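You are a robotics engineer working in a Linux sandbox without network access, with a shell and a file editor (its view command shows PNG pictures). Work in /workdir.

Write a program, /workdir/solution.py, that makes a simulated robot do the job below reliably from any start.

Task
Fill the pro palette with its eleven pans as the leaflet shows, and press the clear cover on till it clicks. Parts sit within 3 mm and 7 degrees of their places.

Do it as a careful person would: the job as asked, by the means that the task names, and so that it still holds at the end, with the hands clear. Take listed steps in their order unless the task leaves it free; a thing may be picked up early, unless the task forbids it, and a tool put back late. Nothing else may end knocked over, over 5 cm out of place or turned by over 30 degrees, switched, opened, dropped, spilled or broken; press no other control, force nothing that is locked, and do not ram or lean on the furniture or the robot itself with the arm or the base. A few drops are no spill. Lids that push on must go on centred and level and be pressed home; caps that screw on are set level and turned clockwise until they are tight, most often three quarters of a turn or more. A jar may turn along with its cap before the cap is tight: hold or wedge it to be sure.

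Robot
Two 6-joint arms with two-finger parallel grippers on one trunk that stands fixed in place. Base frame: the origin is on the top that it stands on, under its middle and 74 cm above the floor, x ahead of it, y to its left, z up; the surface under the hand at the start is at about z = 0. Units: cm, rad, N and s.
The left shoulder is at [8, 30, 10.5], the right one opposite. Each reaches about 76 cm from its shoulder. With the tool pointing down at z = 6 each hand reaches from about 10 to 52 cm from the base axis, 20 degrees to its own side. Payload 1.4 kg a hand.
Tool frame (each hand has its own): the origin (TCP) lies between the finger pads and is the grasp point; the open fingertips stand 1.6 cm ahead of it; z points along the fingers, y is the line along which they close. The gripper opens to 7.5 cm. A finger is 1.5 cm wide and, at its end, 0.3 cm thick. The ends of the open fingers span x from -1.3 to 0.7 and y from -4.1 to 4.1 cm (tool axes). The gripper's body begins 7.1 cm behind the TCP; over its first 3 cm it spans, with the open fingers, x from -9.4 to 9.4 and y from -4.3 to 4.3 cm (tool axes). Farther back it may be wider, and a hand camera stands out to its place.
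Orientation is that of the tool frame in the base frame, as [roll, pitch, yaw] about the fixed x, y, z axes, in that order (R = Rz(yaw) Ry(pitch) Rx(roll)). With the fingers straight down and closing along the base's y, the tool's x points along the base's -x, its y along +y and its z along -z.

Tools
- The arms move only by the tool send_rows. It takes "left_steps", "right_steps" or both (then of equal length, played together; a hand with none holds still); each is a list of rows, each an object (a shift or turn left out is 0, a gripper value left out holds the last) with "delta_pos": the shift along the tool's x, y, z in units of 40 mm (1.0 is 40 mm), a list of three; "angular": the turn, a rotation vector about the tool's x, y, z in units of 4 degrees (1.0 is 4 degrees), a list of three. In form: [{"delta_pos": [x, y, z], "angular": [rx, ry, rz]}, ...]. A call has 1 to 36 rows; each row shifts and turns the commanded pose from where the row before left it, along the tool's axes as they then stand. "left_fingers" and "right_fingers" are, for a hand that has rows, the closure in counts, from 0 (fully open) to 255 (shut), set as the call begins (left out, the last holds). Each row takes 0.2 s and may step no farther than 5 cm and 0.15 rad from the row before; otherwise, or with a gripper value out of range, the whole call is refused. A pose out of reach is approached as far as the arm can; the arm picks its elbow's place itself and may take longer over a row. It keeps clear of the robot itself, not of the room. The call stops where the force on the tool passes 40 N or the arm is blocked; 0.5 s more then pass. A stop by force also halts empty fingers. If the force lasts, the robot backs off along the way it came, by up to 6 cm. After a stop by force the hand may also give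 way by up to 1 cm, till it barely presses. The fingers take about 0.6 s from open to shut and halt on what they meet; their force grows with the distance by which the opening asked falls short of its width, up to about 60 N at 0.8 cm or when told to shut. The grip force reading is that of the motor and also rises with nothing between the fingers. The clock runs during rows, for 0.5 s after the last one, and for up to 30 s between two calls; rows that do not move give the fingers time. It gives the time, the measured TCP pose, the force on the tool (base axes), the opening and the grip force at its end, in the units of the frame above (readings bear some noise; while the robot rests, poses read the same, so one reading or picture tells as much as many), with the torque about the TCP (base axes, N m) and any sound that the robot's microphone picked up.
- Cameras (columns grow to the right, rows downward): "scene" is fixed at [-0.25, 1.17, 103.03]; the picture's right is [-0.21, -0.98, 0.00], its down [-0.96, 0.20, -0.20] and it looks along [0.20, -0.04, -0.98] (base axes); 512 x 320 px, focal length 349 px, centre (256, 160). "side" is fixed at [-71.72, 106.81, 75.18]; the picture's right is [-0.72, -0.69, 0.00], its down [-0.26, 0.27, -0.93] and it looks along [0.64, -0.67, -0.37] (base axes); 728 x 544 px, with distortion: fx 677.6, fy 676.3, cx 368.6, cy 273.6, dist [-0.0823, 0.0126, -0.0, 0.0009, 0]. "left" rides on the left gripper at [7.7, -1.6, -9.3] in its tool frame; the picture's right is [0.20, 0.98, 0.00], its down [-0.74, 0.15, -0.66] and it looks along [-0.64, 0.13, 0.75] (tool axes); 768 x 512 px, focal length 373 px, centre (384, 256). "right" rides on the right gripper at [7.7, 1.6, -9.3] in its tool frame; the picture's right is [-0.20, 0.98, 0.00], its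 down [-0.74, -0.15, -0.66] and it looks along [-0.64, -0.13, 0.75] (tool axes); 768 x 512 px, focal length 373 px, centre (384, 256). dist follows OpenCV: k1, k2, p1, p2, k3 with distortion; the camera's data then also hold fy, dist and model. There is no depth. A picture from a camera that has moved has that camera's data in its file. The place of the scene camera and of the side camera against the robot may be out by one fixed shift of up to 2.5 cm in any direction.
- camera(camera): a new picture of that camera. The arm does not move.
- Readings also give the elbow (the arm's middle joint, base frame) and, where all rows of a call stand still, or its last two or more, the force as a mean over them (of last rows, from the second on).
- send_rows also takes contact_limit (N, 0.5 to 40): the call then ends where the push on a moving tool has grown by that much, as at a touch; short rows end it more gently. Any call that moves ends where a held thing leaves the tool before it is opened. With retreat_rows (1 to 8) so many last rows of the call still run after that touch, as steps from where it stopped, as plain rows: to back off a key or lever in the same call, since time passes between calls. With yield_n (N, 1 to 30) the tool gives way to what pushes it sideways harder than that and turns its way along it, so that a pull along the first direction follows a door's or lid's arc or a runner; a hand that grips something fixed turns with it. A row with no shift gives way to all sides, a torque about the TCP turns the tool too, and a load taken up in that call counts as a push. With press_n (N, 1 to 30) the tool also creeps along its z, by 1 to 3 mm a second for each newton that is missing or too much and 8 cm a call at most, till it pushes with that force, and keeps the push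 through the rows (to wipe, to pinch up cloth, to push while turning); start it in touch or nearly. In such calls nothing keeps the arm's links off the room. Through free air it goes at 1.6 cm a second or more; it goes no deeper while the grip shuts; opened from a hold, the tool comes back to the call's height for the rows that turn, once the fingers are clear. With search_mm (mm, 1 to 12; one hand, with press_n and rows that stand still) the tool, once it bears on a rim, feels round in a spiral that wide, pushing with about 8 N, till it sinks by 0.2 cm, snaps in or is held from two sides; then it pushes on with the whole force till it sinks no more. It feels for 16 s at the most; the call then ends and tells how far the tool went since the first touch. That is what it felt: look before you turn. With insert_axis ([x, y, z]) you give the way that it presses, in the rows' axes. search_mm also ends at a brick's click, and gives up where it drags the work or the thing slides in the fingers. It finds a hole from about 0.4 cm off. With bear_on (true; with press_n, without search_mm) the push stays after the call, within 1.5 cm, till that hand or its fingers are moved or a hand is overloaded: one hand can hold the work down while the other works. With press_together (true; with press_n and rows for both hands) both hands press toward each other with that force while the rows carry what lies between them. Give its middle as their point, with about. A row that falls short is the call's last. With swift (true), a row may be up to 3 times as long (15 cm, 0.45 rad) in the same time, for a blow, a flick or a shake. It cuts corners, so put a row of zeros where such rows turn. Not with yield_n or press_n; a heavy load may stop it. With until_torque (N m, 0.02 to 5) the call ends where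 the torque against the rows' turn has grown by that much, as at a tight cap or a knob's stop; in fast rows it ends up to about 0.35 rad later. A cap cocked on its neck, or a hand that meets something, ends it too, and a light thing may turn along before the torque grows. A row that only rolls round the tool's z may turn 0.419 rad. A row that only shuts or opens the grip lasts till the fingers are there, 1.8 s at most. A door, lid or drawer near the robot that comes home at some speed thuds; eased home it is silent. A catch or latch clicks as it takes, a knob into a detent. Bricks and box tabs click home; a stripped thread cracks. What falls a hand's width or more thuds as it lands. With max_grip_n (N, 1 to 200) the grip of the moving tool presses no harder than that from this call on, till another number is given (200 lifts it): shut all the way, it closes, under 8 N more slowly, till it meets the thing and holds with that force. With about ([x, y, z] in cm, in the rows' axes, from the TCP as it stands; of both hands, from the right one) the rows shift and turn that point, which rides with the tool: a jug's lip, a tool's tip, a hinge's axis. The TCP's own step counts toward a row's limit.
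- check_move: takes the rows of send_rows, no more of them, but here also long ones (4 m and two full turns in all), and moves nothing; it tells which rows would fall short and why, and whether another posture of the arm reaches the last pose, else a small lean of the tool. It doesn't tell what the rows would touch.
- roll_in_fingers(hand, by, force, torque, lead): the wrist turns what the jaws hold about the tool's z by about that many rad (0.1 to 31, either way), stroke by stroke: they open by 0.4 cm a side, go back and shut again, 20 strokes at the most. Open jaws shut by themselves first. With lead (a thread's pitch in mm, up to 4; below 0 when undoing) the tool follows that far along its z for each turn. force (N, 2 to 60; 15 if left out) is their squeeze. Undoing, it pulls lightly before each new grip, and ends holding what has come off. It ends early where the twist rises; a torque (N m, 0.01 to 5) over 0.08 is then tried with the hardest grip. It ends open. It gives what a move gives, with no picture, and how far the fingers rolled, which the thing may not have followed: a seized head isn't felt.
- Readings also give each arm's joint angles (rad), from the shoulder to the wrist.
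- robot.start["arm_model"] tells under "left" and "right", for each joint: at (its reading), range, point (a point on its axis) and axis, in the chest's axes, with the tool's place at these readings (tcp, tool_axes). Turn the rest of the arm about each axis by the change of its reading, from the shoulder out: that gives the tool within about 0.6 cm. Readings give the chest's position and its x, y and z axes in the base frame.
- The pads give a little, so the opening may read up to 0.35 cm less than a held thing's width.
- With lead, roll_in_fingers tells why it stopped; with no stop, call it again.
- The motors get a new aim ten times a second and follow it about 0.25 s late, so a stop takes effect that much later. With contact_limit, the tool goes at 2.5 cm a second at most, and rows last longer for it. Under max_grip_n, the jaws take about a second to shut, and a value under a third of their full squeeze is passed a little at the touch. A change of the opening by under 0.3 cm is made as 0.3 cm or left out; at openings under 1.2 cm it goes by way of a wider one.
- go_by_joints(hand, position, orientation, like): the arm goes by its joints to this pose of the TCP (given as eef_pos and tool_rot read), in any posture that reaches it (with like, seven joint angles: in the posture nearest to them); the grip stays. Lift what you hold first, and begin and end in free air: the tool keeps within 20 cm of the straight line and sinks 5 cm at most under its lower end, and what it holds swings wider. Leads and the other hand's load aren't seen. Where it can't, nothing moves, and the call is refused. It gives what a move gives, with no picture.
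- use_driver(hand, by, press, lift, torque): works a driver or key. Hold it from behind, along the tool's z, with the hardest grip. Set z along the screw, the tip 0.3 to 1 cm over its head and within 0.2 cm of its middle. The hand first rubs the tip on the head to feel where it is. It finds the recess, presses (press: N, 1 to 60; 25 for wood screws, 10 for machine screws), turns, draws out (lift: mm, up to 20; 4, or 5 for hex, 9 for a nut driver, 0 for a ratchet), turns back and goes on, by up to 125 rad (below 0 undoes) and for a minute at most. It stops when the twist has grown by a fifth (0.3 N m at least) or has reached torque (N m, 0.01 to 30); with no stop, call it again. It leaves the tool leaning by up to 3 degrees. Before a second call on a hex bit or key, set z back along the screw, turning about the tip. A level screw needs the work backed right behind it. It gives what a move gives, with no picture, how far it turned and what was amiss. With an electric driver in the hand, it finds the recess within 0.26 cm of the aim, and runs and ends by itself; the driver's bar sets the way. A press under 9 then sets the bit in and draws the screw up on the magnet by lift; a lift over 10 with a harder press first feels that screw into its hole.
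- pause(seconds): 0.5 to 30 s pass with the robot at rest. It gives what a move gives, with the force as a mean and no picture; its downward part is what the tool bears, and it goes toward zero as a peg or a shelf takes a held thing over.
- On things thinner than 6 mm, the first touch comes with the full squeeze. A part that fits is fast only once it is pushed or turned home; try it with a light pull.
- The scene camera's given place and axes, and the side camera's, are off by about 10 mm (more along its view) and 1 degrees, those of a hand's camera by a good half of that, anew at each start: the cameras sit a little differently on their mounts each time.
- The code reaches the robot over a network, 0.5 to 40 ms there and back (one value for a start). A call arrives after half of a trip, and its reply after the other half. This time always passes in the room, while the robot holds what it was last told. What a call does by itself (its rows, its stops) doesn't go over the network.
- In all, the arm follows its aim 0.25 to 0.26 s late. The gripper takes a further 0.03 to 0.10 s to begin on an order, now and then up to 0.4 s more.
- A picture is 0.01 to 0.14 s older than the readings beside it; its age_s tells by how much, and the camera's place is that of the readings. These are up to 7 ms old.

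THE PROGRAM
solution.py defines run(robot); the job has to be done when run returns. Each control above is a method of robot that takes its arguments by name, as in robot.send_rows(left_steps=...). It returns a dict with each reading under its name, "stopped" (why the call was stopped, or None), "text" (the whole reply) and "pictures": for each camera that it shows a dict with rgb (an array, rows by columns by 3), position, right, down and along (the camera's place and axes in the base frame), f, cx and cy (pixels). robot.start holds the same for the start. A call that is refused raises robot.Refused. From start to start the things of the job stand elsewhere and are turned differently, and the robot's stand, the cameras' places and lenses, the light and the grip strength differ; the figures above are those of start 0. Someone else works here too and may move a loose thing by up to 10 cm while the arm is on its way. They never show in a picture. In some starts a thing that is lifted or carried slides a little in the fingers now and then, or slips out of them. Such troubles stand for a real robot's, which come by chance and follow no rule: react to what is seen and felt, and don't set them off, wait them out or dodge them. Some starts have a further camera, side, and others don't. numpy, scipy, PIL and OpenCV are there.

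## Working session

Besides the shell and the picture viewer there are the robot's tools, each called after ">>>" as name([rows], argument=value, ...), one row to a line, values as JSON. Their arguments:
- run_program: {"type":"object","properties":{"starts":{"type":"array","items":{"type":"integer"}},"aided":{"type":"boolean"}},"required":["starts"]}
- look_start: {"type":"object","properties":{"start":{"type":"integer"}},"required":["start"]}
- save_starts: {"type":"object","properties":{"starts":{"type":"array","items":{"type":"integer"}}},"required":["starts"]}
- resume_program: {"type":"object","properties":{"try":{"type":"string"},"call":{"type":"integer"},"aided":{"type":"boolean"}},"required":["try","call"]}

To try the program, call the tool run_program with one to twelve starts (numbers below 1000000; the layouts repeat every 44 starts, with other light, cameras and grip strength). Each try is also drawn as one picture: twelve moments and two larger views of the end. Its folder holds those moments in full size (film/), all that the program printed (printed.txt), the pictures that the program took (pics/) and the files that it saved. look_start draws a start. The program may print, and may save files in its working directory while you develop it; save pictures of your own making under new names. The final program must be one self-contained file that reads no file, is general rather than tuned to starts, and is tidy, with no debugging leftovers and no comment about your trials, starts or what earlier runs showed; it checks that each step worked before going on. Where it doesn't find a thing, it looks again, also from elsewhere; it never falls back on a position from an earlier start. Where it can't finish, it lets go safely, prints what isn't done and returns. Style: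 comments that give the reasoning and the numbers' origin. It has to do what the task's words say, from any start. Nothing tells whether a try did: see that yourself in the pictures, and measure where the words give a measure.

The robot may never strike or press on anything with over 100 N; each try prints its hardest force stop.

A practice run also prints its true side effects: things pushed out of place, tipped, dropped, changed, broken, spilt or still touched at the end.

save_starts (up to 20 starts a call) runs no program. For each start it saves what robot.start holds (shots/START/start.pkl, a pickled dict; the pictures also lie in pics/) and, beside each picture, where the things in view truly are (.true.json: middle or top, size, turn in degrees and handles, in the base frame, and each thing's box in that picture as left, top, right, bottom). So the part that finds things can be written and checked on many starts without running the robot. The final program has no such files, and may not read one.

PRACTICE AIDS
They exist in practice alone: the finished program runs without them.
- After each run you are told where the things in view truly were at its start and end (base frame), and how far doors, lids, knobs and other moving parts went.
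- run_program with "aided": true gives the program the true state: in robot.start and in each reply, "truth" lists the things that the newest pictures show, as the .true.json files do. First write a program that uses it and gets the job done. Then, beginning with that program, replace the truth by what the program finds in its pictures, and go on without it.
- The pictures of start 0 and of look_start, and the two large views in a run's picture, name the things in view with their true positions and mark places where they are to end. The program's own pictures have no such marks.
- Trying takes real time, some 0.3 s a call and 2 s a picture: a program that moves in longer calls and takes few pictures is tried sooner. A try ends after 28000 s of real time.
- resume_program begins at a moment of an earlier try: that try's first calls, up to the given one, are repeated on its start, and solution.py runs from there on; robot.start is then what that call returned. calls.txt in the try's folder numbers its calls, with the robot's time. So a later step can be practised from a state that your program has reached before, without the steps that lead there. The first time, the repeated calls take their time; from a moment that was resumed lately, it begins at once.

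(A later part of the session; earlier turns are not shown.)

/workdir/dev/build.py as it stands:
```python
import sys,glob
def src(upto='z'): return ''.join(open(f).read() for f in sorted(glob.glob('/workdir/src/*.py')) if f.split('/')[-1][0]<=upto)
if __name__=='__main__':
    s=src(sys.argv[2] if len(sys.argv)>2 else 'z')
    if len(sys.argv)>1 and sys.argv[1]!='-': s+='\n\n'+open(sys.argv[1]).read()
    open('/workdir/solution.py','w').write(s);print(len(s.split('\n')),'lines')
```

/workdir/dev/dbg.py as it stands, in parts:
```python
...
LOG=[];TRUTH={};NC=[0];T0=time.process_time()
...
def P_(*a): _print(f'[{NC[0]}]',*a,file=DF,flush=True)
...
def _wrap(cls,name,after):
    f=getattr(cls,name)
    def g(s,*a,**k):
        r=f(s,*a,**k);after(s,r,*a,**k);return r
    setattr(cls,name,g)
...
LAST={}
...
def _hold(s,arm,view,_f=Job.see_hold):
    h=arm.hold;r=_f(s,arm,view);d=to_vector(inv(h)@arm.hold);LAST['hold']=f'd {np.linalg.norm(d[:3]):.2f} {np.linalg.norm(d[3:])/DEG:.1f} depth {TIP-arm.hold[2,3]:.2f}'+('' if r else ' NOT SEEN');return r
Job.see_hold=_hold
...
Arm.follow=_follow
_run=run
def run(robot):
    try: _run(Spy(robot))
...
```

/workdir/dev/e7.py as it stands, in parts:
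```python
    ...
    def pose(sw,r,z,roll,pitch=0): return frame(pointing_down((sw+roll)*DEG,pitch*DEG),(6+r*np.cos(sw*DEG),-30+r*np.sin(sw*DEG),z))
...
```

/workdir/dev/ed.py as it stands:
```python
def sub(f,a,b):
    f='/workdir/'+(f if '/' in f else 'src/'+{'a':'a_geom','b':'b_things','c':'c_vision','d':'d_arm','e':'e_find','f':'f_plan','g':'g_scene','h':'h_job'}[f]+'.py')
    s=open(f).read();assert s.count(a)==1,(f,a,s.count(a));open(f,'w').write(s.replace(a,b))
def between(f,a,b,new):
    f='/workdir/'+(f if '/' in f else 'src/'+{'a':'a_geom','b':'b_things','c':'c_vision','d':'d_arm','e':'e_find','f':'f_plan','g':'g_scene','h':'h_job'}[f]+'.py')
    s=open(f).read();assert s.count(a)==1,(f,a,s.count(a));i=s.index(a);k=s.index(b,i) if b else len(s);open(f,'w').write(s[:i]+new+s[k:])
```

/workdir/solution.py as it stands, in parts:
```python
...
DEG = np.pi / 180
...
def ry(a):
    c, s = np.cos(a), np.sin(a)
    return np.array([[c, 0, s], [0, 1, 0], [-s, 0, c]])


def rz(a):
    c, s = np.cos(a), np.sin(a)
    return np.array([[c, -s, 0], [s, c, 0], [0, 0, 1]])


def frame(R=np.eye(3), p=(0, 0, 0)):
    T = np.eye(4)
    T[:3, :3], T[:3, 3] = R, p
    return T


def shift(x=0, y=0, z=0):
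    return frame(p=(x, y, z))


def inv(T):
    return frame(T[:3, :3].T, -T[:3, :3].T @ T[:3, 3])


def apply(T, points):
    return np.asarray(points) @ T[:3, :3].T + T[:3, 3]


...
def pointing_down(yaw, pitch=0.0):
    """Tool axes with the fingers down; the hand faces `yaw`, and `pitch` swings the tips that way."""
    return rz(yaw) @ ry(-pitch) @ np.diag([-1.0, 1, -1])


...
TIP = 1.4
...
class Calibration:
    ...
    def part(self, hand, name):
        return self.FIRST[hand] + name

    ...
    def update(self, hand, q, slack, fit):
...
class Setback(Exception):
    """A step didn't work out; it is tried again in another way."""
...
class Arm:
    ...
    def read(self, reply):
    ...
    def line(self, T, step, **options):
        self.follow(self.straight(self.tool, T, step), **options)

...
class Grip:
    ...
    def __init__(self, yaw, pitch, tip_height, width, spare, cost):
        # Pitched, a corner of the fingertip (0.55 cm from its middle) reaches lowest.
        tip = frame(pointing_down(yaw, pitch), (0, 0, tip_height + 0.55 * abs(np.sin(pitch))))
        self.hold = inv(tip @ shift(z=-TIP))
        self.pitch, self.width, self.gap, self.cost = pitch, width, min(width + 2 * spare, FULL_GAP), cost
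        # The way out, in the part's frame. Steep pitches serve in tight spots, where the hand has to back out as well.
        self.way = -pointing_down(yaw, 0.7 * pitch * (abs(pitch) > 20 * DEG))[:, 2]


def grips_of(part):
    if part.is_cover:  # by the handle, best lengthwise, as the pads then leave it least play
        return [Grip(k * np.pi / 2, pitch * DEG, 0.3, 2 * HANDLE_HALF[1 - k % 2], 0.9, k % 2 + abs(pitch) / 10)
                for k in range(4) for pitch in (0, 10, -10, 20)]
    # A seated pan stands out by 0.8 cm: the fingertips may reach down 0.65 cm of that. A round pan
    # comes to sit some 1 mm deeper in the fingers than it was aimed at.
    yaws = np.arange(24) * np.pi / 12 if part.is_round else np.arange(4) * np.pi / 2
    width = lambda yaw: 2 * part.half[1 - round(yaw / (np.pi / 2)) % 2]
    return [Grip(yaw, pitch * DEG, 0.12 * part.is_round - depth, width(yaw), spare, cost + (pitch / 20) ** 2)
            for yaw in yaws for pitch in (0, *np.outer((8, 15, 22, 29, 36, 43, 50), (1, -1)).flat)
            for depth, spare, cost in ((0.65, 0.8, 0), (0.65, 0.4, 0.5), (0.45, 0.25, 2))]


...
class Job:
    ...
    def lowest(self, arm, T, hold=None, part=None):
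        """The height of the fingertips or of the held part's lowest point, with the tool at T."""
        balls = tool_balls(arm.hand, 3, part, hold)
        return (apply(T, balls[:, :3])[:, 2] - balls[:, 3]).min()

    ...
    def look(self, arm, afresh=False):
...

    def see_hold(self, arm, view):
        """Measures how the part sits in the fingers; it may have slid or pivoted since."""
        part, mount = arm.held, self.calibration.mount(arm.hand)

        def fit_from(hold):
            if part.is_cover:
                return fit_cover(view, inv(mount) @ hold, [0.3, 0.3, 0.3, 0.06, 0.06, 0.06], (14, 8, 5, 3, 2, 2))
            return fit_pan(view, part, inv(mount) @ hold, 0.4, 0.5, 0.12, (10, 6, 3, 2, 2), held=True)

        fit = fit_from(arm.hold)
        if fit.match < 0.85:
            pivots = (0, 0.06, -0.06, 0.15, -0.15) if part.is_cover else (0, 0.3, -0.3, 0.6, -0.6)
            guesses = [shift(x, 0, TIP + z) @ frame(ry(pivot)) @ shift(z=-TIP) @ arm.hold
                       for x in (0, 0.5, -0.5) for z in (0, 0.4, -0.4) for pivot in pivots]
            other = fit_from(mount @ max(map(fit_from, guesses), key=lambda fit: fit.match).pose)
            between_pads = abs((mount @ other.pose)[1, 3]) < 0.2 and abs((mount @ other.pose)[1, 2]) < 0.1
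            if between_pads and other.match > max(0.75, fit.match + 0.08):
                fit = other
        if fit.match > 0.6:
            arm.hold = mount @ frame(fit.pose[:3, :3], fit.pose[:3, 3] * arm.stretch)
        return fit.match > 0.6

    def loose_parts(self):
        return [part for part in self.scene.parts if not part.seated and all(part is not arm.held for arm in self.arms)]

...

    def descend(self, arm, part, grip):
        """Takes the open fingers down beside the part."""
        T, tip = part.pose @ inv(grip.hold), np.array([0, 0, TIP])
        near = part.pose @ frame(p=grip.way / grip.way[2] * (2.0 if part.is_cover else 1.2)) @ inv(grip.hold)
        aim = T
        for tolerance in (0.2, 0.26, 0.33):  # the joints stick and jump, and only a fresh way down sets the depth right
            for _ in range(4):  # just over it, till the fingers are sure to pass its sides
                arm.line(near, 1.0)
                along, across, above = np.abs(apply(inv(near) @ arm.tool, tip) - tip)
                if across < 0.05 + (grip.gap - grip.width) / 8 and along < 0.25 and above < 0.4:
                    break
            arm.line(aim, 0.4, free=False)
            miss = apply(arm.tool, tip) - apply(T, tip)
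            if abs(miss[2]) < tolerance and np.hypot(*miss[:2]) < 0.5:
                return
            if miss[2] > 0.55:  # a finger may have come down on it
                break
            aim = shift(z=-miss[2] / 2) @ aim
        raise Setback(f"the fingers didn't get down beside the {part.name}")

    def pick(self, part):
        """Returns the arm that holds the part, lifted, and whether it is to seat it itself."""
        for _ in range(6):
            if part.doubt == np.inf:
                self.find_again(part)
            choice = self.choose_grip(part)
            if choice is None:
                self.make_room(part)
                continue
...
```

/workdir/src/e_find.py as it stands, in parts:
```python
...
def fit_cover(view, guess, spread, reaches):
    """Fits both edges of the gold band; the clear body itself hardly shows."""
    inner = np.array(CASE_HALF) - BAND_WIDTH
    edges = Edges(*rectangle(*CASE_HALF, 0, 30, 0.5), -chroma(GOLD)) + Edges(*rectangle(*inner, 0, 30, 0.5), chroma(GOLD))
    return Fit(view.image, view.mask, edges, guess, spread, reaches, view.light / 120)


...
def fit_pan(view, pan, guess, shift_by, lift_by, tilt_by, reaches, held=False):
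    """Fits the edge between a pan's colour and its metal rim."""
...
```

View /workdir/dev/a.png

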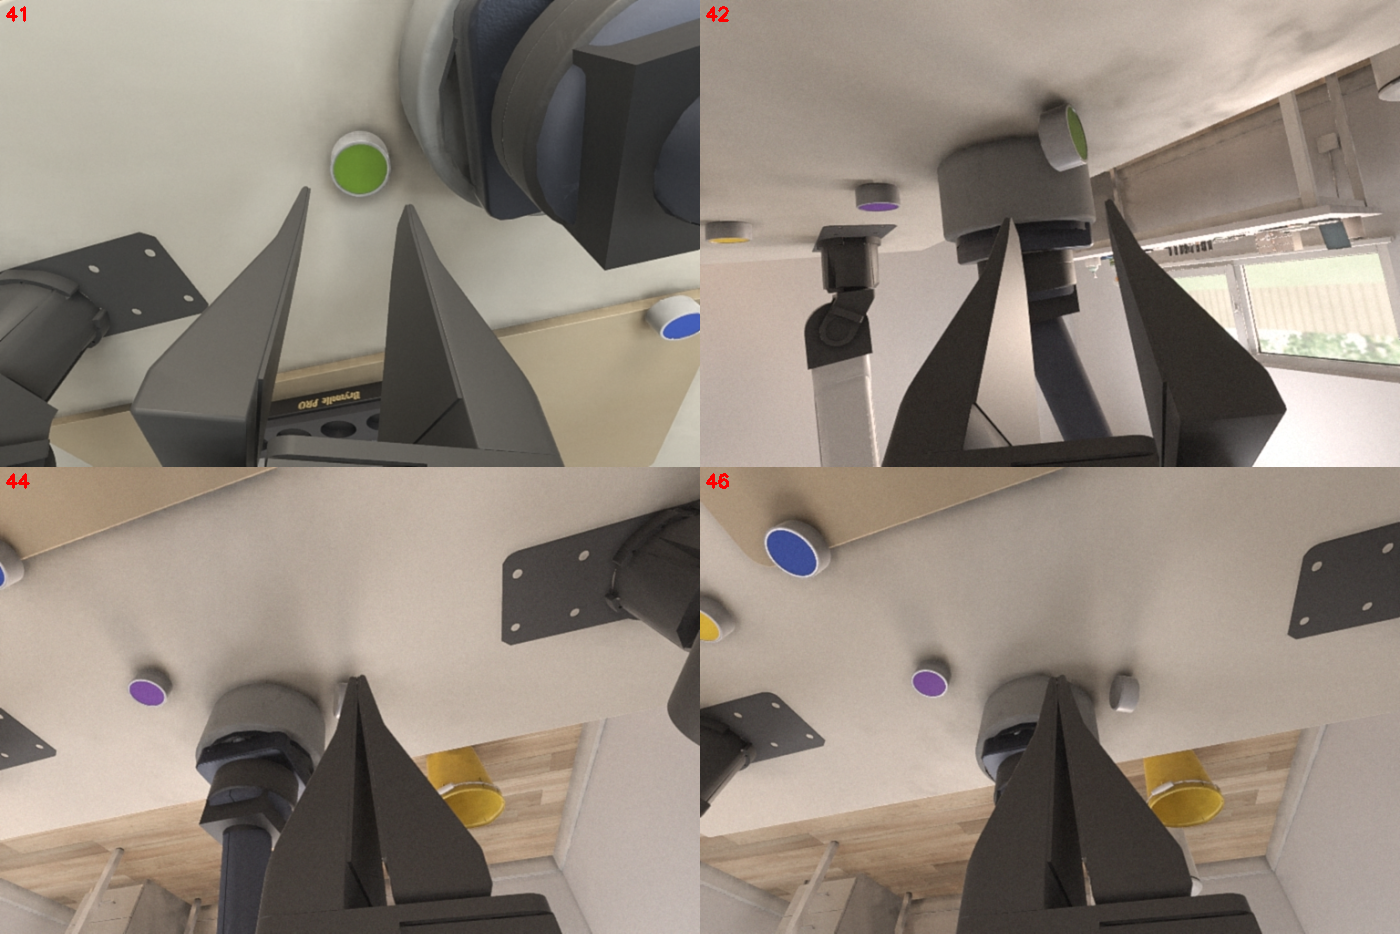

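```bash
cd /workdir/dev; cat ed.py; cp -r ../src ../src_v027; cat > e1.py <<'EOF'
from ed import *
sub('f','''        # Pitched, a corner of the fingertip (0.55 cm from its middle) reaches lowest.
        tip = frame(pointing_down(yaw, pitch), (0, 0, tip_height + 0.55 * abs(np.sin(pitch))))
''','''        # Pitched, a corner of the fingertip (0.55 cm from its middle) reaches lowest. The steeper
        # the pitch, the nearer that corner is brought to the part's middle, where a round one is touched.
        ahead = 0.55 * np.sign(pitch) * (np.cos(pitch) - np.cos(2 * pitch))
        tip = frame(pointing_down(yaw, pitch), rz(yaw) @ [ahead, 0, tip_height + 0.55 * abs(np.sin(pitch))])
''')
between('h','''    def see_hold(self, arm, view):''','''    def loose_parts(self):''','''    def see_hold(self, arm, view):
        """Measures how the part sits in the fingers."""
        fit = fit_in_fingers(view, arm.held, arm.hold, 0.2)
        if fit is not None:
            arm.hold = self.calibration.mount(arm.hand) @ frame(fit.pose[:3, :3], fit.pose[:3, 3] * arm.stretch)
        return fit is not None

''')
between('h','''    def descend(self, arm, part, grip):''','''    def pick(self, part):''','''    def descend(self, arm, part, grip):
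        """Takes the open fingers down beside the part."""
        tip, spare, lead = np.array([0, 0, TIP]), (grip.gap - grip.width) / 2, 0.0
        for tolerance in (0.2, 0.23, 0.26, 0.3):  # the joints stick and jump, and only a fresh way down sets the depth right
            near = part.pose @ frame(p=grip.way / grip.way[2] * (2.0 if part.is_cover else 1.2)) @ inv(grip.hold)
            for _ in range(4):  # just over it, till the fingers are sure to pass its sides
                arm.line(near, 1.0)
                along, across, above = np.abs(apply(inv(near) @ arm.tool, tip) - tip)
                if across < 0.05 + spare / 4 and along < 0.25 and above < 0.4:
                    break
            aim = shift(z=-lead) @ part.pose @ inv(grip.hold)
            arm.line(aim, 0.4, free=False)
            lead = (apply(arm.tool, tip) - apply(aim, tip))[2] / 2
            # Shut on a pan's top edge, the fingers would flip it: so see how they stand.
            view = self.look(arm)
            fit = fit_in_fingers(view, part, inv(arm.tool) @ part.pose, 0.2 + spare)
            if fit is not None:
                part.pose = frame(part.pose[:3, :3], (view.camera @ fit.pose)[:3, 3])
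            miss = apply(arm.tool, tip) - apply(part.pose @ inv(grip.hold), tip)
            if -tolerance < miss[2] < tolerance - 0.06 and np.hypot(*miss[:2]) < 0.45:
                return
            if lead > 0.3:  # a finger may have come down on something
                break
        raise Setback(f"the fingers didn't get down beside the {part.name}")

''')
open('/workdir/src/e_find.py','a').write('''

def fit_in_fingers(view, part, hold, aside):
    """The fit of a part that sat between the fingers like `hold`, and is at most `aside` off their middle; or None."""
    mount = view.calibration.mount(view.hand)

    def fit_from(hold):
        if part.is_cover:
            return fit_cover(view, inv(mount) @ hold, [0.3, 0.3, 0.3, 0.06, 0.06, 0.06], (14, 8, 5, 3, 2, 2))
        return fit_pan(view, part, inv(mount) @ hold, 0.4, 0.5, 0.12, (10, 6, 3, 2, 2), held=True)

    fit = fit_from(hold)
    if fit.match < 0.85:  # it may have slid or pivoted since
        pivots = (0, 0.06, -0.06, 0.15, -0.15) if part.is_cover else (0, 0.3, -0.3, 0.6, -0.6)
        guesses = [shift(x, 0, TIP + z) @ frame(ry(pivot)) @ shift(z=-TIP) @ hold
                   for x in (0, 0.5, -0.5) for z in (0, 0.4, -0.4) for pivot in pivots]
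        other = fit_from(mount @ max(map(fit_from, guesses), key=lambda fit: fit.match).pose)
        between_pads = abs((mount @ other.pose)[1, 3]) < aside and abs((mount @ other.pose)[1, 2]) < 0.1
        if between_pads and other.match > max(0.75, fit.match + 0.08):
            fit = other
    return fit if fit.match > 0.6 else None
''')
sub('f','0.12 * part.is_round - depth','0.06 * part.is_round - depth')
s=open('dbg.py').read()
s=s.replace("_run=run\n","""def _fif(view,part,hold,aside,_f=fit_in_fingers):
    r=_f(view,part,hold,aside)
    if aside>.21:
        LOG[-1].update(pre=(part.name,hold));pickle.dump((len(LOG)-1,part.name,hold),open('pre.pkl','ab'))
        h=None if r is None else view.calibration.mount(view.hand)@r.pose
        lo=lambda h:-(apply(inv(h),[[.52,0,TIP],[-.54,0,TIP]])[:,2]).min()
        P_(f'      pre {part.name} expect {lo(hold):.2f}','NOT SEEN' if r is None else f'seen {lo(h):.2f} match {r.match:.2f} d {(h-hold)[:3,3].round(2)} x {h[0,3]:.2f} y {h[1,3]:.2f} tilt {np.arccos(min(h[:3,2]@hold[:3,2],1))/DEG:.1f}')
    elif r is not None:
        h=view.calibration.mount(view.hand)@r.pose;LAST['low']=-(apply(inv(h),[[.52,0,TIP],[-.54,0,TIP]])[:,2]).min()
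    return r
fit_in_fingers=_fif
_wrap(Arm,'stay',lambda s,r,n,**k:P_(f'      shut gap {s.gap:.2f}') if 'max_grip_n' in k else None)
_run=run
""")
s=s.replace("depth {TIP-arm.hold[2,3]:.2f}'","depth {LAST.get(\"low\",9):.2f}'")
open('dbg.py','w').write(s)
EOF
python e1.py && python build.py dbg.py && python -c "import ast;ast.parse(open('/workdir/solution.py').read())"
```

```text
def sub(f,a,b):
    f='/workdir/'+(f if '/' in f else 'src/'+{'a':'a_geom','b':'b_things','c':'c_vision','d':'d_arm','e':'e_find','f':'f_plan','g':'g_scene','h':'h_job'}[f]+'.py')
    s=open(f).read();assert s.count(a)==1,(f,a,s.count(a));open(f,'w').write(s.replace(a,b))
def between(f,a,b,new):
    f='/workdir/'+(f if '/' in f else 'src/'+{'a':'a_geom','b':'b_things','c':'c_vision','d':'d_arm','e':'e_find','f':'f_plan','g':'g_scene','h':'h_job'}[f]+'.py')
    s=open(f).read();assert s.count(a)==1,(f,a,s.count(a));i=s.index(a);k=s.index(b,i) if b else len(s);open(f,'w').write(s[:i]+new+s[k:])
2062 lines
```

>>> run_program(starts=[180,156,157,158,159,160,161,162,163,164,165,166], aided=true)

```text
start 180: the program ran to its end; ended at 599 s after 332 calls; force stops 0; side effects: none; picture: runs/028_start180/film.png
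truly, at the start (base frame, cm): face powder pan middle [28.2, 2.6, 1.5], turned 149.0 degrees; contour pan middle [41.4, -8.0, 1.5], turned -90.0 degrees; highlighter pan middle [41.4, -16.7, 1.5], turned -90.0 degrees; red lip pan middle [38.9, 18.6, 0.7], turned 3.0 degrees; pink lip pan middle [42.3, -22.7, 1.5], turned -80.0 degrees; orange lip pan middle [36.1, 8.0, 1.5], turned -139.0 degrees; teal shadow pan middle [49.8, 7.8, 0.7], turned -166.0 degrees; purple shadow pan middle [7.2, 6.5, 0.7], turned -84.0 degrees; green shadow pan middle [2.2, -7.6, 0.7], turned 94.0 degrees; blue shadow pan middle [18.1, 8.7, 1.5], turned -62.0 degrees; yellow shadow pan middle [16.0, 18.7, 0.7], turned -68.0 degrees; palette cover middle [35.0, -43.0, 2.5], turned -106.0 degrees; beige work board middle [31.6, -15.5, 0.7], turned -90.0 degrees; palette leaflet middle [59.1, -18.9, 13.3], turned -96.0 degrees; pro palette middle [26.6, -15.5, 1.8], turned -90.0 degrees
truly, at the end (base frame, cm): face powder pan middle [29.6, -9.2, 2.9], turned 118.0 degrees; contour pan middle [30.7, -15.7, 2.9], turned -90.0 degrees; highlighter pan middle [30.7, -21.9, 2.9], turned -90.0 degrees; red lip pan middle [26.6, -14.5, 2.9], turned -180.0 degrees; pink lip pan middle [26.6, -18.8, 2.9], turned -91.0 degrees; orange lip pan middle [26.6, -23.1, 2.9], turned -90.0 degrees; teal shadow pan middle [22.3, -7.9, 2.9], turned 118.0 degrees; purple shadow pan middle [22.4, -11.7, 2.9], turned -130.0 degrees; green shadow pan middle [22.3, -15.5, 2.9], turned 167.0 degrees; blue shadow pan middle [22.3, -19.3, 2.9], turned -93.0 degrees; yellow shadow pan middle [22.3, -23.1, 2.9], turned 172.0 degrees; palette cover middle [26.6, -15.5, 3.9], turned 90.0 degrees; pro palette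 middle [26.6, -15.5, 1.8], turned -90.0 degrees; beige work board middle [31.6, -15.5, 0.7], turned -90.0 degrees; palette leaflet middle [59.1, -18.9, 13.3], turned -96.0 degrees
[293] Setback: the cover slipped out
[332] The palette is filled and its cover has clicked on.
[332] cpu 27 pictures 91

start 156: the program ran to its end; ended at 556 s after 329 calls; force stops 0; side effects: none; picture: runs/028_start156/film.png
truly, at the start (base frame, cm): face powder pan middle [41.2, -6.7, 1.5], turned 94.0 degrees; contour pan middle [1.6, -14.5, 0.7], turned 29.0 degrees; highlighter pan middle [38.3, -16.6, 1.5], turned 44.0 degrees; red lip pan middle [22.2, 3.0, 1.5], turned 44.0 degrees; pink lip pan middle [38.2, -28.1, 1.5], turned -145.0 degrees; orange lip pan middle [29.2, -4.6, 1.5], turned 100.0 degrees; teal shadow pan middle [23.3, -3.9, 1.5], turned 119.0 degrees; purple shadow pan middle [29.6, 4.8, 1.5], turned -1.0 degrees; green shadow pan middle [42.6, 11.1, 0.7], turned -99.0 degrees; blue shadow pan middle [7.8, 3.9, 0.7], turned 117.0 degrees; yellow shadow pan middle [24.7, 13.2, 0.7], turned -7.0 degrees; palette cover middle [34.4, -41.1, 2.5], turned 160.0 degrees; beige work board middle [31.6, -20.5, 0.7], turned -90.0 degrees; pro palette middle [26.6, -20.5, 1.8], turned -90.0 degrees; palette leaflet middle [59.0, -17.3, 13.3], turned -89.0 degrees
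truly, at the end (base frame, cm): face powder pan middle [29.5, -14.2, 2.9], turned 93.0 degrees; contour pan middle [30.7, -20.7, 2.9], turned 90.0 degrees; highlighter pan middle [30.7, -26.9, 2.9], turned 90.0 degrees; red lip pan middle [26.6, -19.5, 2.9], turned 0.0 degrees; pink lip pan middle [26.6, -23.8, 2.9], turned -180.0 degrees; orange lip pan middle [26.6, -28.1, 2.9], turned 90.0 degrees; teal shadow pan middle [22.3, -12.9, 2.9], turned 102.0 degrees; purple shadow pan middle [22.3, -16.7, 2.9], turned -18.0 degrees; green shadow pan middle [22.3, -20.5, 2.9], turned 154.0 degrees; blue shadow pan middle [22.4, -24.4, 2.9], turned 115.0 degrees; yellow shadow pan middle [22.4, -28.1, 2.9], turned -160.0 degrees; palette cover middle [26.6, -20.5, 3.9], turned -90.0 degrees; pro palette middle [26.6, -20.5, 1.8], turned -90.0 degrees; beige work board middle [31.6, -20.5, 0.7], turned -90.0 degrees; palette leaflet middle [59.0, -17.3, 13.3], turned -89.0 degrees
[225] Setback: the fingers didn't get down beside the yellow shadow pan
[329] The palette is filled and its cover has clicked on.
[329] cpu 24 pictures 86

start 157: the program ran to its end; ended at 586 s after 330 calls; force stops 0; side effects: none; picture: runs/028_start157/film.png
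truly, at the start (base frame, cm): face powder pan middle [38.4, 16.1, 0.7], turned -22.0 degrees; contour pan middle [50.8, 10.4, 0.7], turned 48.0 degrees; highlighter pan middle [41.1, -23.7, 1.5], turned -94.0 degrees; red lip pan middle [26.8, 14.5, 0.7], turned -90.0 degrees; pink lip pan middle [44.4, -33.8, 1.5], turned 45.0 degrees; orange lip pan middle [19.0, 2.6, 1.5], turned 58.0 degrees; teal shadow pan middle [20.9, 13.6, 0.7], turned -114.0 degrees; purple shadow pan middle [37.8, -7.9, 1.5], turned 128.0 degrees; green shadow pan middle [44.6, -2.6, 1.5], turned 55.0 degrees; blue shadow pan middle [17.7, -3.7, 1.5], turned -107.0 degrees; yellow shadow pan middle [34.0, 4.9, 1.5], turned 135.0 degrees; palette cover middle [31.9, -47.1, 2.5], turned 107.0 degrees; beige work board middle [31.6, -20.5, 0.7], turned -90.0 degrees; pro palette middle [26.6, -20.5, 1.8], turned -90.0 degrees; palette leaflet middle [59.4, -21.0, 13.3], turned -87.0 degrees; pressing tile middle [39.1, 30.8, -32.6], turned -90.0 degrees
truly, at the end (base frame, cm): face powder pan middle [29.6, -14.3, 2.9], turned -66.0 degrees; contour pan middle [30.7, -20.7, 2.9], turned -90.0 degrees; highlighter pan middle [30.7, -26.9, 2.9], turned -90.0 degrees; red lip pan middle [26.5, -19.5, 2.9], turned 90.0 degrees; pink lip pan middle [26.6, -23.8, 2.9], turned 90.0 degrees; orange lip pan middle [26.6, -28.1, 2.9], turned 0.0 degrees; teal shadow pan middle [22.4, -12.9, 2.9], turned -114.0 degrees; purple shadow pan middle [22.4, -16.8, 2.9], turned 128.0 degrees; green shadow pan middle [22.4, -20.4, 2.9], turned -65.0 degrees; blue shadow pan middle [22.4, -24.3, 2.9], turned 178.0 degrees; yellow shadow pan middle [22.3, -28.1, 2.9], turned 120.0 degrees; palette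 cover middle [26.6, -20.5, 3.9], turned 90.0 degrees; pro palette middle [26.6, -20.5, 1.8], turned -90.0 degrees; beige work board middle [31.6, -20.5, 0.7], turned -90.0 degrees; palette leaflet middle [59.4, -21.0, 13.3], turned -87.0 degrees
[330] The palette is filled and its cover has clicked on.
[330] cpu 24 pictures 89

start 158: the program ran to its end; ended at 1721 s after 831 calls; force stops 0; side effects: none; picture: runs/028_start158/film.png
truly, at the start (base frame, cm): face powder pan middle [10.3, 11.2, 1.1], turned -114.0 degrees; contour pan middle [33.4, 2.0, 1.5], turned -120.0 degrees; highlighter pan middle [32.5, -6.8, 1.5], turned 89.0 degrees; red lip pan middle [41.6, 18.7, 1.1], turned -180.0 degrees; pink lip pan middle [34.9, -13.4, 1.5], turned 100.0 degrees; orange lip pan middle [20.7, 23.3, 1.2], turned 121.0 degrees; teal shadow pan middle [37.1, 8.4, 1.5], turned -151.0 degrees; purple shadow pan middle [14.0, 22.1, 1.5], turned -56.0 degrees; green shadow pan middle [23.7, 29.8, 0.7], turned 77.0 degrees; blue shadow pan middle [28.5, 8.6, 1.5], turned 24.0 degrees; yellow shadow pan middle [36.1, 30.9, 0.7], turned -178.0 degrees; palette cover middle [29.5, -31.8, 2.5], turned 54.0 degrees; palette leaflet middle [53.6, -6.4, 13.3], turned -90.0 degrees; beige work board middle [26.6, -5.5, 0.7], turned -90.0 degrees; pro palette middle [21.6, -5.5, 1.8], turned -90.0 degrees
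truly, at the end (base frame, cm): face powder pan middle [24.6, 0.8, 2.9], turned -100.0 degrees; contour pan middle [25.7, -5.7, 2.9], turned -90.0 degrees; highlighter pan middle [25.7, -11.9, 2.9], turned 90.0 degrees; red lip pan middle [41.7, 18.7, 1.1], turned 180.0 degrees; pink lip pan middle [21.6, -8.8, 2.9], turned 180.0 degrees; orange lip pan middle [21.6, -13.1, 2.9], turned 90.0 degrees; teal shadow pan middle [17.4, 2.1, 2.9], turned -153.0 degrees; purple shadow pan middle [17.4, -1.7, 2.9], turned -57.0 degrees; green shadow pan middle [17.4, -5.5, 2.9], turned 0.0 degrees; blue shadow pan middle [17.4, -9.3, 2.9], turned -7.0 degrees; yellow shadow pan middle [17.4, -13.1, 2.9], turned 166.0 degrees; palette cover middle [29.5, -31.8, 2.5], turned 54.0 degrees; beige work board middle [26.6, -5.5, 0.7], turned -90.0 degrees; pro palette middle [21.6, -5.5, 1.8], turned -90.0 degrees; palette leaflet middle [53.6, -6.4, 13.3], turned -90.0 degrees
[170] Setback: no way to grip the red lip pan was found
[194] Setback: no way to grip the red lip pan was found
[218] Setback: no way to grip the red lip pan was found
[242] Setback: no way to grip the red lip pan was found
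[831] Not in place: red lip pan, cover
[831] cpu 197 pictures 350

start 159: the program ran to its end; ended at 516 s after 291 calls; force stops 0; side effects: none; picture: runs/028_start159/film.png
truly, at the start (base frame, cm): face powder pan middle [6.1, 46.9, 0.7], turned -101.0 degrees; contour pan middle [41.4, 27.0, 1.5], turned -90.0 degrees; highlighter pan middle [41.4, 18.3, 1.5], turned -90.0 degrees; red lip pan middle [42.6, 45.3, 1.5], turned 167.0 degrees; pink lip pan middle [44.5, 5.2, 1.5], turned -2.0 degrees; orange lip pan middle [28.5, 56.0, 0.7], turned 147.0 degrees; teal shadow pan middle [20.8, 41.1, 1.5], turned 131.0 degrees; purple shadow pan middle [45.8, 55.0, 0.7], turned -43.0 degrees; green shadow pan middle [35.8, 55.5, 0.7], turned -136.0 degrees; blue shadow pan middle [29.2, 33.5, 1.5], turned -89.0 degrees; yellow shadow pan middle [50.7, 47.0, 0.7], turned 92.0 degrees; palette cover middle [25.0, -6.0, 2.5], turned -47.0 degrees; square post middle [25.2, -18.8, -27.7], turned -90.0 degrees
truly, at the end (base frame, cm): face powder pan middle [29.5, 25.8, 2.9], turned 138.0 degrees; contour pan middle [30.7, 19.2, 2.9], turned -90.0 degrees; highlighter pan middle [30.7, 13.1, 2.9], turned -90.0 degrees; red lip pan middle [26.6, 20.5, 2.9], turned 90.0 degrees; pink lip pan middle [26.6, 16.2, 2.9], turned -90.0 degrees; orange lip pan middle [26.6, 11.9, 2.9], turned 90.0 degrees; teal shadow pan middle [22.3, 27.1, 2.9], turned 100.0 degrees; purple shadow pan middle [22.3, 23.3, 2.9], turned 121.0 degrees; green shadow pan middle [22.3, 19.5, 2.9], turned 162.0 degrees; blue shadow pan middle [22.4, 15.7, 2.9], turned -151.0 degrees; yellow shadow pan middle [22.4, 11.9, 2.9], turned -89.0 degrees; palette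 cover middle [26.6, 19.5, 3.9], turned 90.0 degrees; pro palette middle [26.6, 19.5, 1.8], turned -90.0 degrees; beige work board middle [31.6, 19.5, 0.7], turned -90.0 degrees; palette leaflet middle [58.6, 17.4, 13.3], turned -89.0 degrees; square post middle [25.2, -18.8, -27.7], turned -90.0 degrees
[291] The palette is filled and its cover has clicked on.
[291] cpu 21 pictures 85

start 160: the program ran to its end; ended at 658 s after 379 calls; force stops 0; side effects: none; picture: runs/028_start160/film.png
truly, at the start (base frame, cm): face powder pan middle [35.0, 5.0, 1.5], turned 53.0 degrees; contour pan middle [22.8, -4.6, 1.5], turned 68.0 degrees; highlighter pan middle [39.2, -24.6, 1.5], turned 139.0 degrees; red lip pan middle [12.4, 9.4, 0.7], turned -167.0 degrees; pink lip pan middle [36.8, -15.5, 1.5], turned -24.0 degrees; orange lip pan middle [25.3, 16.2, 0.7], turned -31.0 degrees; teal shadow pan middle [41.5, 15.5, 0.7], turned 155.0 degrees; purple shadow pan middle [23.6, 8.2, 1.2], turned 35.0 degrees; green shadow pan middle [44.6, -4.5, 1.5], turned -120.0 degrees; blue shadow pan middle [13.1, 1.5, 0.7], turned -136.0 degrees; yellow shadow pan middle [36.0, 16.0, 0.7], turned -79.0 degrees; palette cover middle [35.2, -44.9, 2.5], turned -14.0 degrees; beige work board middle [31.6, -20.5, 0.7], turned -90.0 degrees; pro palette middle [26.6, -20.5, 1.8], turned -90.0 degrees; palette leaflet middle [59.1, -21.6, 13.3], turned -93.0 degrees; guide ring middle [34.6, 22.8, -32.2], turned -90.0 degrees
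truly, at the end (base frame, cm): face powder pan middle [29.6, -14.3, 2.9], turned 97.0 degrees; contour pan middle [30.7, -20.7, 2.9], turned 90.0 degrees; highlighter pan middle [30.7, -26.9, 2.9], turned 90.0 degrees; red lip pan middle [26.6, -19.5, 2.9], turned 90.0 degrees; pink lip pan middle [26.6, -23.8, 2.9], turned 0.0 degrees; orange lip pan middle [26.5, -28.0, 2.9], turned -90.0 degrees; teal shadow pan middle [22.4, -12.9, 2.9], turned 110.0 degrees; purple shadow pan middle [22.3, -16.7, 2.9], turned 7.0 degrees; green shadow pan middle [22.4, -20.5, 2.9], turned -151.0 degrees; blue shadow pan middle [22.4, -24.3, 2.9], turned -152.0 degrees; yellow shadow pan middle [22.4, -28.1, 2.9], turned 144.0 degrees; palette cover middle [26.6, -20.5, 3.9], turned 90.0 degrees; pro palette middle [26.6, -20.5, 1.8], turned -90.0 degrees; beige work board middle [31.6, -20.5, 0.7], turned -90.0 degrees; palette leaflet middle [59.1, -21.6, 13.3], turned -93.0 degrees; square post middle [25.2, -41.8, -27.7], turned -90.0 degrees
[379] The palette is filled and its cover has clicked on.
[379] cpu 26 pictures 99

start 161: the program ran to its end; ended at 523 s after 304 calls; force stops 0; side effects: none; picture: runs/028_start161/film.png
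truly, at the start (base frame, cm): face powder pan middle [43.4, -0.2, 1.5], turned -81.0 degrees; contour pan middle [40.3, -39.8, 1.5], turned 88.0 degrees; highlighter pan middle [41.4, -21.7, 1.5], turned -90.0 degrees; red lip pan middle [38.9, -13.3, 1.5], turned -107.0 degrees; pink lip pan middle [38.9, -31.8, 1.5], turned -92.0 degrees; orange lip pan middle [14.9, 15.0, 0.7], turned -94.0 degrees; teal shadow pan middle [7.8, 5.2, 0.7], turned 52.0 degrees; purple shadow pan middle [38.4, 12.9, 0.7], turned 75.0 degrees; green shadow pan middle [32.0, 15.9, 0.7], turned 86.0 degrees; blue shadow pan middle [36.9, -7.1, 1.5], turned -131.0 degrees; yellow shadow pan middle [8.7, -0.9, 0.7], turned -25.0 degrees; palette cover middle [25.9, -45.1, 2.5], turned 66.0 degrees; beige work board middle [31.6, -20.5, 0.7], turned -90.0 degrees; pro palette middle [26.6, -20.5, 1.8], turned -90.0 degrees; palette leaflet middle [59.2, -24.3, 13.3], turned -86.0 degrees
truly, at the end (base frame, cm): face powder pan middle [29.5, -14.2, 2.9], turned -112.0 degrees; contour pan middle [30.7, -20.7, 2.9], turned 90.0 degrees; highlighter pan middle [30.7, -26.9, 2.9], turned -89.0 degrees; red lip pan middle [26.6, -19.5, 2.9], turned -90.0 degrees; pink lip pan middle [26.6, -23.8, 2.9], turned -90.0 degrees; orange lip pan middle [26.6, -28.1, 2.9], turned -90.0 degrees; teal shadow pan middle [22.4, -13.0, 2.9], turned 82.0 degrees; purple shadow pan middle [22.3, -16.7, 2.9], turned 15.0 degrees; green shadow pan middle [22.4, -20.5, 2.9], turned 11.0 degrees; blue shadow pan middle [22.4, -24.3, 2.9], turned -101.0 degrees; yellow shadow pan middle [22.3, -28.1, 2.9], turned 5.0 degrees; palette cover middle [26.6, -20.5, 3.9], turned 90.0 degrees; pro palette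 middle [26.6, -20.5, 1.8], turned -90.0 degrees; beige work board middle [31.6, -20.5, 0.7], turned -90.0 degrees; palette leaflet middle [59.2, -24.3, 13.3], turned -86.0 degrees
[304] The palette is filled and its cover has clicked on.
[304] cpu 23 pictures 82

start 162: the program ran to its end; ended at 1288 s after 467 calls; force stops 0; side effects: none; picture: runs/028_start162/film.png
truly, at the start (base frame, cm): face powder pan middle [36.4, 1.5, 1.5], turned -90.0 degrees; contour pan middle [20.7, 3.8, 1.5], turned 173.0 degrees; highlighter pan middle [36.4, -16.7, 1.5], turned -90.0 degrees; red lip pan middle [6.6, 6.4, 0.7], turned 155.0 degrees; pink lip pan middle [37.2, -6.3, 1.5], turned -118.0 degrees; orange lip pan middle [30.9, 21.9, 0.7], turned -10.0 degrees; teal shadow pan middle [16.1, 17.7, 0.7], turned -138.0 degrees; purple shadow pan middle [28.3, 9.3, 1.5], turned -95.0 degrees; green shadow pan middle [35.6, 11.6, 1.5], turned 174.0 degrees; blue shadow pan middle [48.3, 14.5, 0.7], turned 103.0 degrees; yellow shadow pan middle [9.9, 18.0, 0.7], turned 47.0 degrees; palette cover middle [28.0, -38.6, 2.5], turned 37.0 degrees; palette leaflet middle [53.8, -15.1, 13.3], turned -89.0 degrees; beige work board middle [26.6, -15.5, 0.7], turned -90.0 degrees; pro palette middle [21.6, -15.5, 1.8], turned -90.0 degrees
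truly, at the end (base frame, cm): face powder pan middle [24.6, -9.2, 2.9], turned -132.0 degrees; contour pan middle [25.7, -15.7, 2.9], turned 90.0 degrees; highlighter pan middle [25.7, -21.9, 2.9], turned -90.0 degrees; red lip pan middle [21.6, -14.5, 2.9], turned 180.0 degrees; pink lip pan middle [21.6, -18.8, 2.9], turned -89.0 degrees; orange lip pan middle [21.6, -23.1, 2.9], turned -90.0 degrees; teal shadow pan middle [17.4, -7.9, 2.9], turned -180.0 degrees; purple shadow pan middle [17.4, -11.7, 2.9], turned -139.0 degrees; green shadow pan middle [17.4, -15.4, 2.9], turned -153.0 degrees; blue shadow pan middle [17.4, -19.3, 2.9], turned -29.0 degrees; yellow shadow pan middle [9.9, 18.0, 0.7], turned 47.0 degrees; palette cover middle [28.0, -38.6, 2.5], turned 37.0 degrees; beige work board middle [26.6, -15.5, 0.7], turned -90.0 degrees; pro palette middle [21.6, -15.5, 1.8], turned -90.0 degrees; palette leaflet middle [53.8, -15.1, 13.3], turned -89.0 degrees
[296] Setback: the purple shadow pan didn't go into its seat
[349] Setback: the yellow shadow pan can't be gripped where it lies
[352] Setback: the yellow shadow pan can't be gripped where it lies
[355] Setback: the yellow shadow pan can't be gripped where it lies
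[467] Not in place: yellow shadow pan, cover
[467] cpu 447 pictures 126

start 163: the program ran to its end; ended at 624 s after 367 calls; force stops 0; side effects: none; picture: runs/028_start163/film.png
truly, at the start (base frame, cm): face powder pan middle [41.0, -12.0, 1.5], turned -77.0 degrees; contour pan middle [19.8, -1.0, 1.5], turned -97.0 degrees; highlighter pan middle [41.4, -21.7, 1.5], turned -90.0 degrees; red lip pan middle [42.6, 15.7, 0.7], turned -127.0 degrees; pink lip pan middle [26.0, -33.7, 1.5], turned 161.0 degrees; orange lip pan middle [26.4, 17.3, 0.7], turned 37.0 degrees; teal shadow pan middle [44.8, 2.5, 1.5], turned 127.0 degrees; purple shadow pan middle [36.8, 7.0, 1.5], turned 138.0 degrees; green shadow pan middle [39.1, -4.9, 1.5], turned -122.0 degrees; blue shadow pan middle [23.3, 11.4, 0.7], turned 5.0 degrees; yellow shadow pan middle [32.1, 17.9, 0.7], turned -84.0 degrees; palette cover middle [26.1, -48.9, 2.5], turned -122.0 degrees; beige work board middle [31.6, -20.5, 0.7], turned -90.0 degrees; pro palette middle [26.6, -20.5, 1.8], turned -90.0 degrees; palette leaflet middle [59.0, -22.1, 13.3], turned -91.0 degrees
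truly, at the end (base frame, cm): face powder pan middle [29.6, -14.3, 2.9], turned -79.0 degrees; contour pan middle [30.7, -20.7, 2.9], turned -90.0 degrees; highlighter pan middle [30.7, -27.0, 2.9], turned -90.0 degrees; red lip pan middle [26.6, -19.6, 2.9], turned 180.0 degrees; pink lip pan middle [26.6, -23.8, 2.9], turned 90.0 degrees; orange lip pan middle [26.5, -28.1, 2.9], turned 0.0 degrees; teal shadow pan middle [22.3, -13.0, 2.9], turned 20.0 degrees; purple shadow pan middle [22.4, -16.8, 2.9], turned 136.0 degrees; green shadow pan middle [22.4, -20.5, 2.9], turned -124.0 degrees; blue shadow pan middle [22.4, -24.4, 2.9], turned -10.0 degrees; yellow shadow pan middle [22.4, -28.2, 2.9], turned 139.0 degrees; palette cover middle [26.6, -20.5, 3.9], turned -90.0 degrees; pro palette middle [26.6, -20.5, 1.8], turned -90.0 degrees; beige work board middle [31.6, -20.5, 0.7], turned -90.0 degrees; palette leaflet middle [59.0, -22.1, 13.3], turned -91.0 degrees
[367] The palette is filled and its cover has clicked on.
[367] cpu 27 pictures 99

start 164: the program ran to its end; ended at 533 s after 301 calls; force stops 0; side effects: none; picture: runs/028_start164/film.png
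truly, at the start (base frame, cm): face powder pan middle [30.3, 19.6, 1.5], turned -81.0 degrees; contour pan middle [43.6, -10.1, 1.5], turned 173.0 degrees; highlighter pan middle [40.4, -2.7, 1.5], turned -134.0 degrees; red lip pan middle [40.9, 24.1, 1.5], turned -179.0 degrees; pink lip pan middle [35.9, -8.2, 1.5], turned 180.0 degrees; orange lip pan middle [25.3, 31.9, 0.7], turned 95.0 degrees; teal shadow pan middle [1.7, 11.0, 0.7], turned -177.0 degrees; purple shadow pan middle [17.8, 21.7, 1.5], turned 126.0 degrees; green shadow pan middle [31.0, 26.3, 1.5], turned -165.0 degrees; blue shadow pan middle [44.0, 12.3, 1.5], turned -26.0 degrees; yellow shadow pan middle [34.0, 37.2, 0.7], turned 126.0 degrees; palette cover middle [34.9, -26.6, 2.5], turned -154.0 degrees; beige work board middle [31.6, -0.5, 0.7], turned -90.0 degrees; pro palette middle [26.6, -0.5, 1.8], turned -90.0 degrees; palette leaflet middle [59.6, 1.2, 13.3], turned -94.0 degrees
truly, at the end (base frame, cm): face powder pan middle [29.6, 5.8, 2.9], turned -81.0 degrees; contour pan middle [30.7, -0.7, 2.9], turned 90.0 degrees; highlighter pan middle [30.7, -6.9, 2.9], turned -90.0 degrees; red lip pan middle [26.6, 0.5, 2.9], turned 90.0 degrees; pink lip pan middle [26.6, -3.8, 2.9], turned -90.0 degrees; orange lip pan middle [26.6, -8.1, 2.9], turned -90.0 degrees; teal shadow pan middle [22.4, 7.1, 2.9], turned 167.0 degrees; purple shadow pan middle [22.4, 3.4, 2.9], turned 80.0 degrees; green shadow pan middle [22.4, -0.5, 2.9], turned 149.0 degrees; blue shadow pan middle [22.4, -4.3, 2.9], turned -27.0 degrees; yellow shadow pan middle [22.4, -8.0, 2.9], turned 51.0 degrees; palette cover middle [26.6, -0.5, 3.9], turned -90.0 degrees; pro palette middle [26.6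, -0.5, 1.8], turned -90.0 degrees; beige work board middle [31.6, -0.5, 0.7], turned -90.0 degrees; palette leaflet middle [59.6, 1.2, 13.3], turned -94.0 degrees
[301] The palette is filled and its cover has clicked on.
[301] cpu 20 pictures 86

start 165: the program ran to its end; ended at 615 s after 357 calls; force stops 0; side effects: none; picture: runs/028_start165/film.png
truly, at the start (base frame, cm): face powder pan middle [24.4, 5.5, 1.5], turned -136.0 degrees; contour pan middle [39.3, 4.5, 1.5], turned 10.0 degrees; highlighter pan middle [40.8, -10.5, 1.5], turned 134.0 degrees; red lip pan middle [27.6, 22.8, 0.7], turned 37.0 degrees; pink lip pan middle [41.4, -22.5, 1.5], turned -33.0 degrees; orange lip pan middle [49.2, 22.0, 0.7], turned -148.0 degrees; teal shadow pan middle [32.7, 2.7, 1.5], turned -140.0 degrees; purple shadow pan middle [36.9, -2.8, 1.5], turned -51.0 degrees; green shadow pan middle [5.6, 10.0, 0.7], turned 174.0 degrees; blue shadow pan middle [16.9, 8.5, 1.2], turned 69.0 degrees; yellow shadow pan middle [40.6, 21.9, 0.7], turned -16.0 degrees; palette cover middle [24.6, -33.3, 2.5], turned -23.0 degrees; palette leaflet middle [58.4, -14.4, 13.3], turned -90.0 degrees; beige work board middle [31.6, -10.5, 0.7], turned -90.0 degrees; pro palette middle [26.6, -10.5, 1.8], turned -90.0 degrees
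truly, at the end (base frame, cm): face powder pan middle [29.6, -4.2, 2.9], turned -151.0 degrees; contour pan middle [30.7, -10.7, 2.9], turned -90.0 degrees; highlighter pan middle [30.7, -16.8, 2.9], turned 90.0 degrees; red lip pan middle [26.6, -9.5, 2.9], turned 90.0 degrees; pink lip pan middle [26.5, -13.7, 2.9], turned 0.0 degrees; orange lip pan middle [26.6, -18.1, 2.9], turned 0.0 degrees; teal shadow pan middle [22.4, -2.9, 2.9], turned -155.0 degrees; purple shadow pan middle [22.4, -6.7, 2.9], turned -50.0 degrees; green shadow pan middle [22.4, -10.5, 2.9], turned 113.0 degrees; blue shadow pan middle [22.4, -14.3, 2.9], turned 6.0 degrees; yellow shadow pan middle [22.4, -18.1, 2.9], turned -119.0 degrees; palette cover middle [26.6, -10.5, 3.9], turned -90.0 degrees; pro palette middle [26.6, -10.5, 1.8], turned -90.0 degrees; beige work board middle [31.6, -10.5, 0.7], turned -90.0 degrees; palette leaflet middle [58.4, -14.4, 13.3], turned -90.0 degrees
[357] The palette is filled and its cover has clicked on.
[357] cpu 24 pictures 97

start 166: the program ran to its end; ended at 573 s after 320 calls; force stops 0; side effects: none; picture: runs/028_start166/film.png
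truly, at the start (base frame, cm): face powder pan middle [28.4, 26.5, 0.7], turned -168.0 degrees; contour pan middle [38.3, -1.8, 1.5], turned 1.0 degrees; highlighter pan middle [37.8, -9.2, 1.5], turned 161.0 degrees; red lip pan middle [16.5, 11.2, 1.1], turned -95.0 degrees; pink lip pan middle [42.6, -18.3, 1.5], turned -81.0 degrees; orange lip pan middle [58.0, 14.1, 0.7], turned -130.0 degrees; teal shadow pan middle [13.9, 18.8, 0.7], turned 60.0 degrees; purple shadow pan middle [44.2, -12.5, 1.5], turned 76.0 degrees; green shadow pan middle [34.8, 10.9, 1.5], turned 33.0 degrees; blue shadow pan middle [36.6, 26.4, 0.7], turned 160.0 degrees; yellow shadow pan middle [29.5, 6.9, 1.5], turned -64.0 degrees; palette cover middle [25.2, -31.4, 2.5], turned -168.0 degrees; palette leaflet middle [59.3, -15.2, 13.3], turned -93.0 degrees; beige work board middle [31.6, -10.5, 0.7], turned -90.0 degrees; pro palette middle [26.6, -10.5, 1.8], turned -90.0 degrees
truly, at the end (base frame, cm): face powder pan middle [29.6, -4.2, 2.9], turned 147.0 degrees; contour pan middle [30.7, -10.7, 2.9], turned -90.0 degrees; highlighter pan middle [30.7, -16.9, 2.9], turned -90.0 degrees; red lip pan middle [26.6, -9.5, 2.9], turned -90.0 degrees; pink lip pan middle [26.6, -13.7, 2.9], turned -90.0 degrees; orange lip pan middle [26.5, -18.1, 2.9], turned 90.0 degrees; teal shadow pan middle [22.4, -2.9, 2.9], turned 29.0 degrees; purple shadow pan middle [22.3, -6.7, 2.9], turned 61.0 degrees; green shadow pan middle [22.4, -10.5, 2.9], turned 47.0 degrees; blue shadow pan middle [22.4, -14.3, 2.9], turned -22.0 degrees; yellow shadow pan middle [22.3, -18.1, 2.9], turned -110.0 degrees; palette cover middle [26.6, -10.5, 3.9], turned -90.0 degrees; pro palette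 middle [26.6, -10.5, 1.8], turned -90.0 degrees; beige work board middle [31.6, -10.5, 0.7], turned -90.0 degrees; palette leaflet middle [59.3, -15.2, 13.3], turned -93.0 degrees
[320] The palette is filled and its cover has clicked on.
[320] cpu 24 pictures 81
```

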